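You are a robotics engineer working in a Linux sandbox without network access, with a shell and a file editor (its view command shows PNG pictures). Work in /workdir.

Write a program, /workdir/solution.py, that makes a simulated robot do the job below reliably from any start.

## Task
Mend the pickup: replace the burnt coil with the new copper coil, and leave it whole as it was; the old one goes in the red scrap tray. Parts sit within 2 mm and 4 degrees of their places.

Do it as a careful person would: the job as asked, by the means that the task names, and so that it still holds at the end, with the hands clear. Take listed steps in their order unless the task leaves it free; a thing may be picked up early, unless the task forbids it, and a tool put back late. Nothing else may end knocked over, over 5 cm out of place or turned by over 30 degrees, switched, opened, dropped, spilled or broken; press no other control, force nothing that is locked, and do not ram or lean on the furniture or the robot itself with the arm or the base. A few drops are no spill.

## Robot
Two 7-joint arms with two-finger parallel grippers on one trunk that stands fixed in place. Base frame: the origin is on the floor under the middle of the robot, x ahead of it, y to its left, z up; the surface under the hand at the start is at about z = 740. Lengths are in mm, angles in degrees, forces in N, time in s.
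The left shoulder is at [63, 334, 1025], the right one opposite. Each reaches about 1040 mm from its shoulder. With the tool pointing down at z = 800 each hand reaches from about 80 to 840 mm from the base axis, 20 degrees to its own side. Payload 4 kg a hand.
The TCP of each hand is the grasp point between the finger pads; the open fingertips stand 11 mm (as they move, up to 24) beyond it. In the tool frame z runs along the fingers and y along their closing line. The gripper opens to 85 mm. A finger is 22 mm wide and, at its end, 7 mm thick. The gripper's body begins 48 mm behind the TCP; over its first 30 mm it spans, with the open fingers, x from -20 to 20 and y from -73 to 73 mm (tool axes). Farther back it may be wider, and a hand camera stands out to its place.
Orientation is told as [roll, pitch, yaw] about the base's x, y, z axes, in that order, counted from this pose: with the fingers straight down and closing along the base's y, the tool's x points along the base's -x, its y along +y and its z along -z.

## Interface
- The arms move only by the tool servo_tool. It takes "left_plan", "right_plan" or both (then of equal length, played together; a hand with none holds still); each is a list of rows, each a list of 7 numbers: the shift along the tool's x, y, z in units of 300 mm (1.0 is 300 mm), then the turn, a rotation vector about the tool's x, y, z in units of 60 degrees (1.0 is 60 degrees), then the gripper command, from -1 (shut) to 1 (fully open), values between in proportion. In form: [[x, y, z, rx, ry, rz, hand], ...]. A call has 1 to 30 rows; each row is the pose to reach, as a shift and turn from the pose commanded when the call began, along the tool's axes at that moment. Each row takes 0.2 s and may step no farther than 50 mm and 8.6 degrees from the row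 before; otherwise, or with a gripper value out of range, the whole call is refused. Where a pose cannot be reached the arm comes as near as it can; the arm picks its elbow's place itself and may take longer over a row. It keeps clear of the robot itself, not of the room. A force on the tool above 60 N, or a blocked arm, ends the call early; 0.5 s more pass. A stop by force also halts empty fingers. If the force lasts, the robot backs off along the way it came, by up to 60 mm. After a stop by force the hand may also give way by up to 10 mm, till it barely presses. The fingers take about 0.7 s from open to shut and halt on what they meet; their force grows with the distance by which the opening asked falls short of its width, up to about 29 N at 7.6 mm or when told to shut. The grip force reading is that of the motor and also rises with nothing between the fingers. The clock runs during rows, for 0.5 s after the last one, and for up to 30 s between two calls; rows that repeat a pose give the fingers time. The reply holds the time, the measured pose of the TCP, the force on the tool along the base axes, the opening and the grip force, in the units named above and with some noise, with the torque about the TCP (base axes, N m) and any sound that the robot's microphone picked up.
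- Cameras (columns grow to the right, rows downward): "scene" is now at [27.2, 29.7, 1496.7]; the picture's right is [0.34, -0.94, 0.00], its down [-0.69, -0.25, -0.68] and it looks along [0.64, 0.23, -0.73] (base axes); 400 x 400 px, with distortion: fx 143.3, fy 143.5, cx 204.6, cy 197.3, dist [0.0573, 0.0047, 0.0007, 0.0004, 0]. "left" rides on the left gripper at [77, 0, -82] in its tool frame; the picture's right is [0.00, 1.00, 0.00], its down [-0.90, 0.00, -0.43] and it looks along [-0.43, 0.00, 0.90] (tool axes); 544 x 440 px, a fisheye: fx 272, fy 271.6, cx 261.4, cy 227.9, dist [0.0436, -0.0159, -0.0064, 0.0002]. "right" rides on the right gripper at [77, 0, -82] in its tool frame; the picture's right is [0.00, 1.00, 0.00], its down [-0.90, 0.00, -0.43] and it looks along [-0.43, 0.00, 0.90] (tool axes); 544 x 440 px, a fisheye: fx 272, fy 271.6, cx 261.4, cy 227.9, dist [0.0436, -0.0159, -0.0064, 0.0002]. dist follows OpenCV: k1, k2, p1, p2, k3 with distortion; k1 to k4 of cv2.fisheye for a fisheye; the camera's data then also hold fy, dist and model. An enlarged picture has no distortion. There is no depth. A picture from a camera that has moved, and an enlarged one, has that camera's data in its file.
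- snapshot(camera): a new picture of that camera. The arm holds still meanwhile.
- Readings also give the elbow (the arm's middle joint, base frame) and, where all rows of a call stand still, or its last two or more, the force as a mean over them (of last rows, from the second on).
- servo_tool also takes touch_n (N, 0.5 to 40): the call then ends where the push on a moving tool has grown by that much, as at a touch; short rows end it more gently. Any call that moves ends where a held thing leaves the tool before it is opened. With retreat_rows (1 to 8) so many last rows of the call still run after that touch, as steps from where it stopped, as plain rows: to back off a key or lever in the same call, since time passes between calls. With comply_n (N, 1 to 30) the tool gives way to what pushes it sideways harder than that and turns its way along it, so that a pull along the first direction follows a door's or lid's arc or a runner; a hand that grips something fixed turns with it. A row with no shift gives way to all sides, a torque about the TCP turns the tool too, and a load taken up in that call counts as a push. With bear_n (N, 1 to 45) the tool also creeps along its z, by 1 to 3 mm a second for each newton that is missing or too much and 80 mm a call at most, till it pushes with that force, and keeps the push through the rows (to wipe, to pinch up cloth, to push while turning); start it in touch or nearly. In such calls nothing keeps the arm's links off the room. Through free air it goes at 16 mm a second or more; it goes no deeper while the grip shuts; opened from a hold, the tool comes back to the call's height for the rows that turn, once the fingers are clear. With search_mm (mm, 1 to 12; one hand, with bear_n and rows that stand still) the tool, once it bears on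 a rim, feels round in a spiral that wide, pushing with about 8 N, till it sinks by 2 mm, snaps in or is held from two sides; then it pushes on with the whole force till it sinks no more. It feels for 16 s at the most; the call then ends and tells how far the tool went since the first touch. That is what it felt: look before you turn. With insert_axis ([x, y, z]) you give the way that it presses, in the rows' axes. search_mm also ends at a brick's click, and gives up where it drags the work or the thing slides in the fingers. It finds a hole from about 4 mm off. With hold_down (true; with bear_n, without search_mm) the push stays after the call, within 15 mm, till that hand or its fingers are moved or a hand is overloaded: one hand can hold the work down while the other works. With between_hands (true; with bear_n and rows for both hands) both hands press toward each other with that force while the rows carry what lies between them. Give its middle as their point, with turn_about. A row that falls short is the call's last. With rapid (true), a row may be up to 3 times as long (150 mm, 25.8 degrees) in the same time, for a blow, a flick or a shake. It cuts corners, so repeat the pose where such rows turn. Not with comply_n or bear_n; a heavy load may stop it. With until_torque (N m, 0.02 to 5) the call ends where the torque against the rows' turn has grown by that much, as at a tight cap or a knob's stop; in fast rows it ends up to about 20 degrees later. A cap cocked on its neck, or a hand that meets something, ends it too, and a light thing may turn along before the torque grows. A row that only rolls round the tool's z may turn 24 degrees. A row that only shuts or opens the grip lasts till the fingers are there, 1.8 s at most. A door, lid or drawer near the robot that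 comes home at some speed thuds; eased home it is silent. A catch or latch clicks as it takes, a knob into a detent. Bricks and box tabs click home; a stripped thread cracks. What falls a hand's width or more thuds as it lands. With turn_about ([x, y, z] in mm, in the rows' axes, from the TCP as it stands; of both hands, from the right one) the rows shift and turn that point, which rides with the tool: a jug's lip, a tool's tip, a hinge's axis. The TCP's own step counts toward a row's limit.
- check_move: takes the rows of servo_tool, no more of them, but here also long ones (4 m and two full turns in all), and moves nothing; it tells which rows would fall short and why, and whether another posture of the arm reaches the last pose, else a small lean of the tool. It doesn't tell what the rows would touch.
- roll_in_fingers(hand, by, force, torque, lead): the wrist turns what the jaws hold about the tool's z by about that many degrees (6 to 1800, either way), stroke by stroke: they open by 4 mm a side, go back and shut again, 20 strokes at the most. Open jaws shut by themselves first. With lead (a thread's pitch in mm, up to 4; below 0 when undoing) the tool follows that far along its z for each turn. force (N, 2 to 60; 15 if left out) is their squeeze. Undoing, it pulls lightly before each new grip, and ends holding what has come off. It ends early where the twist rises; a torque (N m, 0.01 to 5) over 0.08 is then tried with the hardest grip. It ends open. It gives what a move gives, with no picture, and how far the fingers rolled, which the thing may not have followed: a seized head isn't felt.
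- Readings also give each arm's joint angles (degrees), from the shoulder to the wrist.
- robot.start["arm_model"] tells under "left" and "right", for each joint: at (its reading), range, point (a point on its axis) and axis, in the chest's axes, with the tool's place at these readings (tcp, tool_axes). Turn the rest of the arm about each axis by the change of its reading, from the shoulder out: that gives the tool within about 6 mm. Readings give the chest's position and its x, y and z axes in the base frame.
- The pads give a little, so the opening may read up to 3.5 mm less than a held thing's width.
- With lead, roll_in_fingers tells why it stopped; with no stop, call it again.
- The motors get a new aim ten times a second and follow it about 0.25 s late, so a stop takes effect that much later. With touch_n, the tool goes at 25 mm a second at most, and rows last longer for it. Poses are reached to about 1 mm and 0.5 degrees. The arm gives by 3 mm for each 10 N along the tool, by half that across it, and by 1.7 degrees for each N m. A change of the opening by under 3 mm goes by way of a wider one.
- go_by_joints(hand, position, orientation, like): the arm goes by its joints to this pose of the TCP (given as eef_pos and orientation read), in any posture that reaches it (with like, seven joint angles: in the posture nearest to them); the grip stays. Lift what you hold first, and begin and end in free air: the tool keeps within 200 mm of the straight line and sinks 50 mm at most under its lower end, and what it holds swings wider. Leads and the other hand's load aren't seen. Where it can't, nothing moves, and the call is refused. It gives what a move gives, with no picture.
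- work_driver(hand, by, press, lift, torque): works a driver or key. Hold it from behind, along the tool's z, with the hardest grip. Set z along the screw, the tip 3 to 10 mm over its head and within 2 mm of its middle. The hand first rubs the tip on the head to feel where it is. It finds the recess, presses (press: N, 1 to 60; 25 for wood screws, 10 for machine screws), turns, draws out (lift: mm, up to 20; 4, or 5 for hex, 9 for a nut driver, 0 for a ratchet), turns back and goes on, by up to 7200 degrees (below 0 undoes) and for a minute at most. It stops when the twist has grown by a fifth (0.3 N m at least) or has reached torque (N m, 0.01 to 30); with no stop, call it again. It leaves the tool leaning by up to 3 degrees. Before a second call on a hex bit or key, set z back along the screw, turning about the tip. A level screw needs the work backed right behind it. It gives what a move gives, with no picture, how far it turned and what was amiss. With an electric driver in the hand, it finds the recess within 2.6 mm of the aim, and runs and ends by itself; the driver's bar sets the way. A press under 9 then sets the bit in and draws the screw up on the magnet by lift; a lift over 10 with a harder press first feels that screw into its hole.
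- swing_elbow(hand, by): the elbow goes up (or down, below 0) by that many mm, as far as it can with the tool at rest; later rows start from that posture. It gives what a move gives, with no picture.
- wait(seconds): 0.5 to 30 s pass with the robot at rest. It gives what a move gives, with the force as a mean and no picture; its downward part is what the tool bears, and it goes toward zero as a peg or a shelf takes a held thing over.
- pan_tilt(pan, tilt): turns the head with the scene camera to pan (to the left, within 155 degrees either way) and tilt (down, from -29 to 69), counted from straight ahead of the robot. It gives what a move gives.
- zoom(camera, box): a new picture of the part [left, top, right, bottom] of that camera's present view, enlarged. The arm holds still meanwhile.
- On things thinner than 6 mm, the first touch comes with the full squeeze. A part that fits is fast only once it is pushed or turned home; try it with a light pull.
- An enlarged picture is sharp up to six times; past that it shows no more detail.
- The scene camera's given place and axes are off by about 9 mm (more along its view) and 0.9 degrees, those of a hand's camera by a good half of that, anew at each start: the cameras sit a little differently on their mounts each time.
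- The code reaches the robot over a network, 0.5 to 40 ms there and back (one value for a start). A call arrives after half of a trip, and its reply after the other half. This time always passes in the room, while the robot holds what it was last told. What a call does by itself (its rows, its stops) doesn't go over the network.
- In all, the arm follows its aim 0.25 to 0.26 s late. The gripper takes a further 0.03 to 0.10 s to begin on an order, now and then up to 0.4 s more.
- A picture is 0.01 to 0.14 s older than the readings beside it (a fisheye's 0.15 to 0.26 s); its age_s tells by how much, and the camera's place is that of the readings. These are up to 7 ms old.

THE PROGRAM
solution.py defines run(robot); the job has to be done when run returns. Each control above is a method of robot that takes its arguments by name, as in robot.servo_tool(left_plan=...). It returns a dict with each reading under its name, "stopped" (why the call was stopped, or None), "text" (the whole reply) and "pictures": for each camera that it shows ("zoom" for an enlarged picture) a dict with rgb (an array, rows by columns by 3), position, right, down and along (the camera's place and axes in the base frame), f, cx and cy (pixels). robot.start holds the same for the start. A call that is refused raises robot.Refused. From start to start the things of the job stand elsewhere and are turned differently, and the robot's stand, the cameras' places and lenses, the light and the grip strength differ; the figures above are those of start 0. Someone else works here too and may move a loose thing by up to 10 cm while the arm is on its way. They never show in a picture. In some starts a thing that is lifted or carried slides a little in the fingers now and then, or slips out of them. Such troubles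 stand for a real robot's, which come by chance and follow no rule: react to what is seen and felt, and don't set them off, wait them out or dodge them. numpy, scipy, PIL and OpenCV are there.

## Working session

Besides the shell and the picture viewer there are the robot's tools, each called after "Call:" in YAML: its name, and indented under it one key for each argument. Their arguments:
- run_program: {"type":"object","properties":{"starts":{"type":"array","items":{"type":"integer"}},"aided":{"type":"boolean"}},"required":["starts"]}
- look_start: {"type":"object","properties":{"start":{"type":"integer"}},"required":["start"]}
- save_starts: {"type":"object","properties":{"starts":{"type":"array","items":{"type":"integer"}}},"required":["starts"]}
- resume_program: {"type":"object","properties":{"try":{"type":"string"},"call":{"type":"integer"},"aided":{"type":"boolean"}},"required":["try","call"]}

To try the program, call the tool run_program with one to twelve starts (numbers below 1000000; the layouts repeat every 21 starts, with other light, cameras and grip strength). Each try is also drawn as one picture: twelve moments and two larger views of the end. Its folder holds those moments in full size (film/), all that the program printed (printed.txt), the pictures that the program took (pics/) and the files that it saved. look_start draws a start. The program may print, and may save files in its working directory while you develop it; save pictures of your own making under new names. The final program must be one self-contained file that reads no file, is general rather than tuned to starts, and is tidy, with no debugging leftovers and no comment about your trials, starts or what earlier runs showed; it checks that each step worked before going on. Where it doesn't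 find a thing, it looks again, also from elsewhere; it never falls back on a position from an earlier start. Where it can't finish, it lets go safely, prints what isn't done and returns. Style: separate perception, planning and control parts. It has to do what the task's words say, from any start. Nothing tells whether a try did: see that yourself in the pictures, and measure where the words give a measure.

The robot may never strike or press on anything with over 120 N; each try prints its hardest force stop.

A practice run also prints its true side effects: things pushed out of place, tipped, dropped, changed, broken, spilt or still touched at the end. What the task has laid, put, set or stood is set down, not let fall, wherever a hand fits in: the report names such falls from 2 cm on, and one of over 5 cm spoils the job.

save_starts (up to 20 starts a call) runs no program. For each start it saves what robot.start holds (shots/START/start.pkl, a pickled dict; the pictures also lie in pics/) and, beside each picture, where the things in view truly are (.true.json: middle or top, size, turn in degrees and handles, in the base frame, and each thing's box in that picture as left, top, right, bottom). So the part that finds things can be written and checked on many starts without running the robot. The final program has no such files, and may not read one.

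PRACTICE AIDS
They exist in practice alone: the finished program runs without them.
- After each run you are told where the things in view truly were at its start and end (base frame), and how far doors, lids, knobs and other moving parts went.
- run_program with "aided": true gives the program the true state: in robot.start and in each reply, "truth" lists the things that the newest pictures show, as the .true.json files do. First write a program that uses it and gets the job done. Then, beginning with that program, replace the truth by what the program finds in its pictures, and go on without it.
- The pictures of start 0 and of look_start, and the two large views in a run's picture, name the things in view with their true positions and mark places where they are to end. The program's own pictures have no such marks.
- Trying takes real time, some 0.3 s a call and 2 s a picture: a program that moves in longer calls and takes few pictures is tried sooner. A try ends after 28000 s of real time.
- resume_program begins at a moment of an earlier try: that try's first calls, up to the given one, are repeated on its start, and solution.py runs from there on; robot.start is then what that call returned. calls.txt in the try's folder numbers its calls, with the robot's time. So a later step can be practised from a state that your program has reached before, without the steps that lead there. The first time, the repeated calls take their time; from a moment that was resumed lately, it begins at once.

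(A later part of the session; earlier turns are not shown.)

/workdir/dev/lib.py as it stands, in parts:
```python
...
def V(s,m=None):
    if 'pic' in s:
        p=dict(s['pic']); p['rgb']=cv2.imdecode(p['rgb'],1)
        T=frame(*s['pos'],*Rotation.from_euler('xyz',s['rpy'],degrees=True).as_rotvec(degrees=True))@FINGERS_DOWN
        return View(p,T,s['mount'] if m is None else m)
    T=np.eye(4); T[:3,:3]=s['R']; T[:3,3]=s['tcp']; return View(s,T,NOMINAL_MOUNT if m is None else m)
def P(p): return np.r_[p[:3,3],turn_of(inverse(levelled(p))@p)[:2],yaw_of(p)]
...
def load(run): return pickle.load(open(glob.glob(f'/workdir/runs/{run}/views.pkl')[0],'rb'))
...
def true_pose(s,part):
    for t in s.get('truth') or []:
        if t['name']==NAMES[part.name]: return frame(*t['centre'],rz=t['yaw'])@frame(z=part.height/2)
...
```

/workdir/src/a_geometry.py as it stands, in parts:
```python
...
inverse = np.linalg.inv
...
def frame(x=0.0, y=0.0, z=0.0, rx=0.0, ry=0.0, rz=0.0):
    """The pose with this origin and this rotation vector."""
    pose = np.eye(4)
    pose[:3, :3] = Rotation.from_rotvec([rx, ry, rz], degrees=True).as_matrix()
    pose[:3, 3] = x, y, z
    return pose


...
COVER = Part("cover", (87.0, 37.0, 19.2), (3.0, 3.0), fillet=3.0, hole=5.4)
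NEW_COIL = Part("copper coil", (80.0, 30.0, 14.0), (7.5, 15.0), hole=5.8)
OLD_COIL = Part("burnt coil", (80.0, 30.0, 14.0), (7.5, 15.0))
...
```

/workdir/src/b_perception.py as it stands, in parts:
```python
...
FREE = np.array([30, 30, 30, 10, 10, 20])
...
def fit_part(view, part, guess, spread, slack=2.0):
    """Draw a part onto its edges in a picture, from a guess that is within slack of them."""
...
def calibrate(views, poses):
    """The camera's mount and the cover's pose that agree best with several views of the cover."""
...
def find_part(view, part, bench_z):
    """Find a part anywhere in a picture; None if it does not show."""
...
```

View /tmp/m.png

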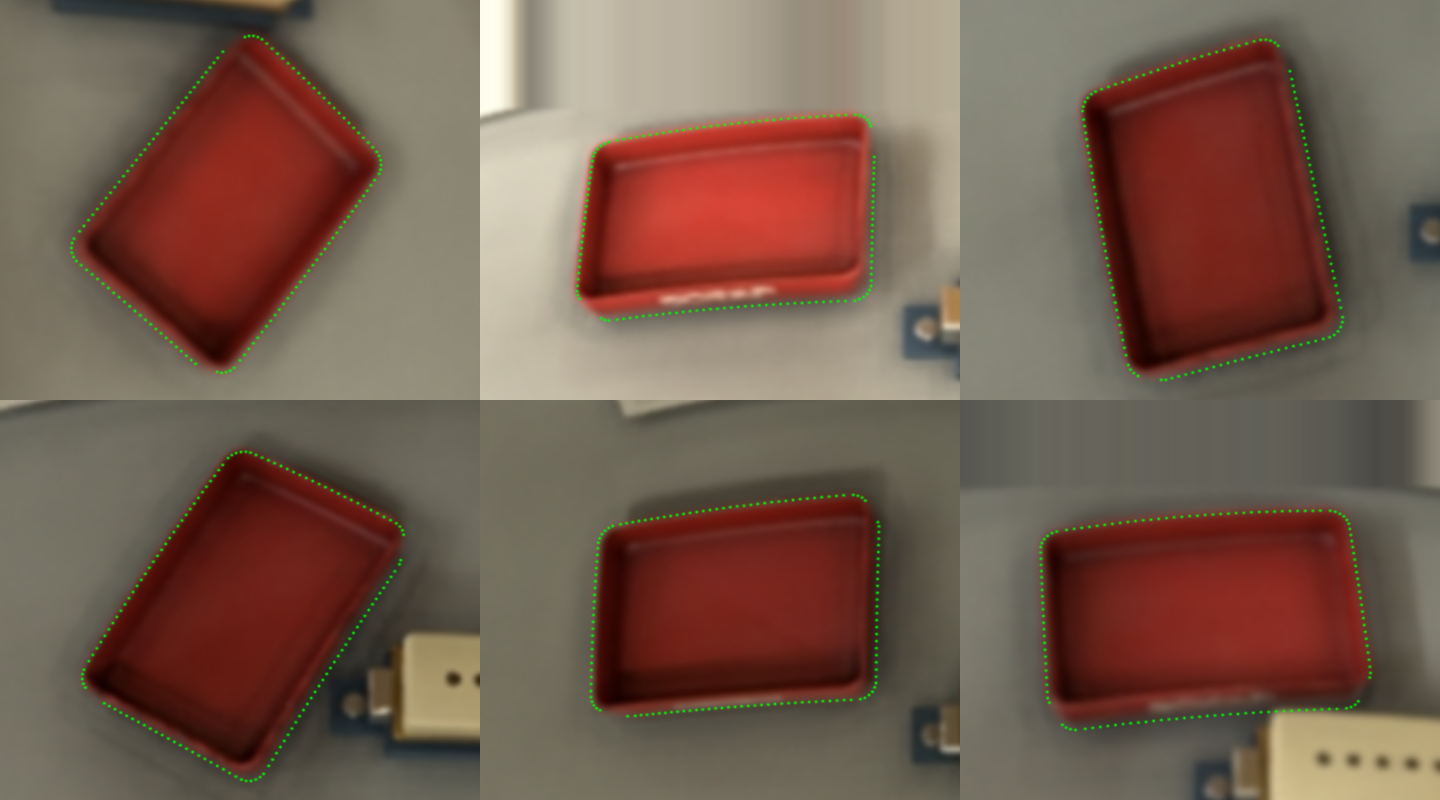

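```bash
cd /workdir && cat > /tmp/t.py <<'EOF'
exec(open('/workdir/dev/lib.py').read())
class Top(Part):
    def contour(self,eye): return self.points
S=load('009_start0')
cases=[(V(S[i]),true_pose(S[i],p),f'{i} {p.name}') for i,p in ((0,NEW_COIL),(9,OLD_COIL),(10,OLD_COIL),(11,OLD_COIL),(12,OLD_COIL),(13,OLD_COIL),(14,NEW_COIL),(15,NEW_COIL),(16,NEW_COIL),(17,NEW_COIL))]
for st in (7,8,9,12,18,13):
    S=pickle.load(open(f'runs/007_start{st}/shots.pkl','rb'))
    views=[V(s) for s in S if s['tag'].startswith('cal')]
    m,c,e=calibrate(views,[find_part(v,COVER,740).pose for v in views])
    cases+=[(V(s,m),true_pose(S[0],NEW_COIL),f'{st} {s["tag"]}') for s in S if not s['tag'].startswith('cal')]
rng=np.random.default_rng(0)
for v,T,name in cases:
    out=[]
    for cls in (Part,Top):
        part=cls('c',(80,30,14),(7.5,15),hole=5.8)
        f=[fit_part(v,part,T@frame(*rng.normal(size=6)*[1,1,1,1,1,1]),FREE,3) for _ in range(6)]
        e=np.array([P(inverse(T)@s.pose) for s in f])
        w=fit_part(v,part,T@frame(rz=180),FREE,3)
        out.append('%s sd %.1f o%.2f h%.2f flip %.2f'%(np.round(np.median(e,0),1),e.std(0).max(),np.mean([s.outline for s in f]),np.mean([s.holes for s in f]),w.outline))
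    print(name.ljust(15),' || '.join(out))
EOF
python3 /tmp/t.py
```

```text
0 copper coil   [ 1.1 -4.1  3.2  1.7 -0.9 -0.1] sd 3.9 o0.89 h0.85 flip 0.72 || [ 1.2 -4.2  3.9  2.6 -1.2 -0.2] sd 13.6 o0.81 h0.75 flip 0.69
9 burnt coil    [ 0.1  0.2 -0.8 -0.2  0.4 -0.1] sd 2.2 o0.94 h0.38 flip 0.53 || [ 0.3  0.2 -0.6 -0.2  0.5 -0.1] sd 2.5 o0.87 h0.36 flip 0.55
10 burnt coil   [ 0.2  0.  -0.8 -0.1  0.6 -0.1] sd 0.1 o1.00 h0.39 flip 0.57 || [ 0.4  0.  -0.5 -0.1  0.5 -0.1] sd 2.4 o0.91 h0.37 flip 0.31
11 burnt coil   [-0.3  0.8 -1.  -0.2  0.2 -0.1] sd 0.0 o0.94 h0.95 flip 0.56 || [-0.1  0.8 -0.8 -0.1  0.  -0.1] sd 0.0 o0.89 h0.94 flip 0.53
12 burnt coil   [-0.1 -0.1 -0.9 -0.3  0.2 -0. ] sd 0.0 o0.98 h0.98 flip 0.63 || [-0.1 -0.1 -0.9 -0.2  0.2 -0. ] sd 0.0 o0.99 h0.98 flip 0.60
13 burnt coil   [-0.4 -0.4 -0.8 -0.2  0.2  0. ] sd 0.0 o0.97 h0.97 flip 0.60 || [-0.3 -0.4 -0.6 -0.4  0.1  0. ] sd 0.0 o0.99 h0.97 flip 0.58
14 copper coil  [-0.2  0.4 -0.6  0.3 -0.1  0.2] sd 0.0 o0.90 h0.99 flip 0.58 || [-0.3  0.4 -0.5  0.3 -0.   0.2] sd 0.0 o1.00 h0.98 flip 0.56
15 copper coil  [ 0.4 -0.1 -0.6  0.1 -0.1 -0. ] sd 0.0 o0.75 h1.00 flip 0.45 || [ 0.3 -0.1 -0.5  0.2 -0.  -0. ] sd 0.0 o0.86 h1.00 flip 0.39
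16 copper coil  [ 0.  -0.5 -0.5 -0.1 -0.1 -0. ] sd 0.0 o0.87 h0.97 flip 0.42 || [-0.  -0.5 -0.4 -0.1 -0.1 -0. ] sd 0.0 o0.72 h0.98 flip 0.35
17 copper coil  [-0.5 -0.1 -0.8  0.2 -0.1 -0. ] sd 1.2 o0.90 h0.62 flip 0.58 || [-0.6 -0.1 -0.6  0.4 -0.  -0. ] sd 0.0 o0.86 h0.71 flip 0.50
7 survey        [-1.1 -1.4 -1.5 -7.8 -2.5  0.3] sd 1.9 o1.00 h0.91 flip 0.70 || [-1.  -0.7  1.7 -4.6  2.8 -1.2] sd 0.4 o1.00 h0.95 flip 0.72
7 far cover     [-0.4 -0.3  0.3 -0.3 -0.1 -0.2] sd 0.9 o0.00 h0.00 flip 0.00 || [ 0.2  0.5  0.1  0.  -0.7  0. ] sd 0.9 o0.00 h0.00 flip 0.00
7 far coil      [-1.1 -0.2  0.2 -5.7  0.2 -0.5] sd 2.4 o0.84 h0.63 flip 0.56 || [-1.1 -0.2  0.5 -3.2  0.4 -0.6] sd 0.1 o0.99 h0.64 flip 0.63
7 wide          [-4.2 -1.7  4.2  4.  -0.6 -1.2] sd 2.3 o0.15 h0.00 flip 0.11 || [-4.1 -1.4  6.3  2.  -0.8 -0.1] sd 1.1 o0.13 h0.00 flip 0.19
7 coil          [-0.5  0.1  0.8 -0.2  0.5 -0.5] sd 0.0 o0.90 h0.81 flip 0.62 || [-0.8  0.1  1.1  0.6  0.4 -0.5] sd 0.0 o1.00 h0.87 flip 0.58
8 survey        [-1.   0.9 -2.6  6.7  0.8  0.5] sd 0.5 o0.64 h0.89 flip 0.45 || [-2.   0.1  0.2  2.2 -1.2 -0.2] sd 0.2 o1.00 h0.96 flip 0.75
8 far cover     [-1.  -0.6  1.9  0.1 -2.3 -0.6] sd 3.1 o0.47 h0.47 flip 0.36 || [-0.9 -0.4  0.8  2.4  0.2  0.5] sd 0.1 o0.52 h0.48 flip 0.33
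8 far coil      [-0.6  0.4 -1.6  5.6 -0.9  0. ] sd 5.5 o0.85 h0.68 flip 0.61 || [-0.8 -0.2  0.3  2.7  0.4  0.6] sd 0.1 o1.00 h0.61 flip 0.58
8 wide          [-0.1 -1.   0.4  1.9  0.7  0.1] sd 1.9 o0.58 h0.68 flip 0.53 || [-1.3 -1.2  1.4 -0.1  0.3  0.1] sd 0.1 o0.70 h0.73 flip 0.53
8 coil          [-0.  -0.3 -0.  -0.2  0.1  0.4] sd 0.0 o0.94 h0.91 flip 0.61 || [-0.1 -0.3  0.2  0.1  0.2  0.4] sd 0.0 o0.98 h0.91 flip 0.53
9 survey        [ 0.3 -1.3 -0.7  5.7  0.   0.3] sd 6.8 o0.79 h0.82 flip 0.47 || [ 0.4 -1.3  0.5 -0.1  1.4  0.7] sd 0.3 o1.00 h0.97 flip 0.69
9 far cover     [ 0.   0.2  0.1 -0.3  0.  -0.3] sd 1.1 o0.00 h0.00 flip 0.00 || [0.2 0.2 0.6 0.  0.6 0.3] sd 1.2 o0.00 h0.00 flip 0.00
9 far coil      [ 0.4 -0.2  0.4 -0.1 -0.1  0.2] sd 3.4 o0.92 h0.81 flip 0.62 || [ 0.4 -0.3  0.3  1.4  0.1  0.3] sd 0.0 o1.00 h0.93 flip 0.57
9 wide          [ 0.1 -4.3  4.8 -0.1  2.4  3.3] sd 2.9 o0.73 h0.77 flip 0.63 || [ 1.1 -0.4  0.8  0.8 -0.   0.6] sd 0.0 o1.00 h0.92 flip 0.65
9 coil          [-0.1  0.1  0.3 -0.2  0.2  0.3] sd 0.0 o0.89 h1.00 flip 0.55 || [-0.2  0.1  0.6 -0.1  0.3  0.3] sd 0.0 o1.00 h1.00 flip 0.51
12 survey       [-2.4  4.3 -6.   3.9  4.7  3.7] sd 1.3 o0.78 h0.95 flip 0.70 || [-1.9  0.5  0.2  1.5  0.3  0.3] sd 0.1 o1.00 h1.00 flip 0.75
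12 far cover    [-1.7  2.2 -1.2  0.5 -1.7 -0.9] sd 2.9 o0.20 h0.00 flip 0.21 || [-0.2  0.1  0.6  0.4 -0.3 -0.5] sd 2.2 o0.18 h0.00 flip 0.25
12 far coil     [-1.2  1.2  0.6  0.4  0.3  0.3] sd 3.5 o0.86 h0.85 flip 0.64 || [-1.1  0.7  0.7  2.8  0.4  0.4] sd 1.7 o0.91 h0.40 flip 0.58
12 wide         [ 1.2  4.1 -3.6  0.3 -2.2 -3.3] sd 0.8 o0.65 h0.95 flip 0.50 || [ 0.2  0.1 -0.5  0.4 -0.1 -0.1] sd 0.0 o1.00 h0.99 flip 0.74
12 coil         [-0.3  0.8  0.4  0.3  0.   0.2] sd 0.0 o0.96 h1.00 flip 0.62 || [-0.5  0.8  0.7 -0.   0.2  0.2] sd 0.0 o1.00 h1.00 flip 0.53
18 survey       [-0.7 -0.4 -0.2 -0.1 -0.8  0.5] sd 2.0 o1.00 h0.91 flip 0.70 || [-0.7 -0.6  1.5  1.3 -3.3  0.3] sd 0.1 o1.00 h0.85 flip 0.66
18 far cover    [-1.2  0.2  0.2 -0.2  0.8  0.4] sd 0.4 o1.00 h1.00 flip 0.68 || [-1.2  0.2  0.2  0.6  0.6  0.4] sd 0.1 o1.00 h1.00 flip 0.66
18 far coil     [-1.1  0.1 -0.3 -0.3  0.7  0.4] sd 0.3 o1.00 h1.00 flip 0.58 || [-1.1  0.1 -0.2  0.6  0.5  0.4] sd 0.0 o1.00 h1.00 flip 0.61
18 wide         [-2.9  2.  -6.6  7.8  3.1  1.6] sd 0.1 o0.72 h0.88 flip 0.66 || [ 0.3  0.1 -0.   0.9  0.1  0.5] sd 0.0 o0.92 h0.96 flip 0.69
18 coil         [-0.1 -0.1 -0.1 -0.3  0.2  0.4] sd 0.0 o0.94 h0.89 flip 0.52 || [ 0.  -0.1  0.3 -0.3  0.1  0.5] sd 0.0 o0.97 h0.90 flip 0.55
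13 survey       [ -4.9   3.9 -13.9  -0.8   5.1   1.1] sd 8.3 o0.83 h0.84 flip 0.80 || [ 2.8  0.7  4.   0.5 -1.8 -0.1] sd 0.3 o1.00 h0.99 flip 0.69
13 far cover    [ 0.2 -0.5  0.  -0.4  0.7  0.6] sd 1.2 o0.00 h0.00 flip 0.00 || [ 0.1 -0.2 -0.5 -0.2 -0.2 -0.3] sd 1.2 o0.00 h0.00 flip 0.00
13 far coil     [ -4.2   2.1 -11.    2.5   4.6   0.7] sd 3.5 o0.58 h0.86 flip 0.61 || [ 1.2  0.3  1.6  0.3 -0.7  0.1] sd 0.0 o0.98 h0.89 flip 0.58
13 wide         [ 4.8 -0.4  2.7  0.  -1.6  1.9] sd 11.3 o0.25 h0.00 flip 0.14 || [ 5.5  0.7  2.2 -2.2 -2.2  0.8] sd 1.9 o0.09 h0.00 flip 0.09
13 coil         [-0.1  0.5  0.5 -0.1 -0.3  0.3] sd 0.0 o0.92 h0.93 flip 0.54 || [ 0.1  0.5  0.7 -0.  -0.3  0.3] sd 0.0 o1.00 h0.98 flip 0.58
```

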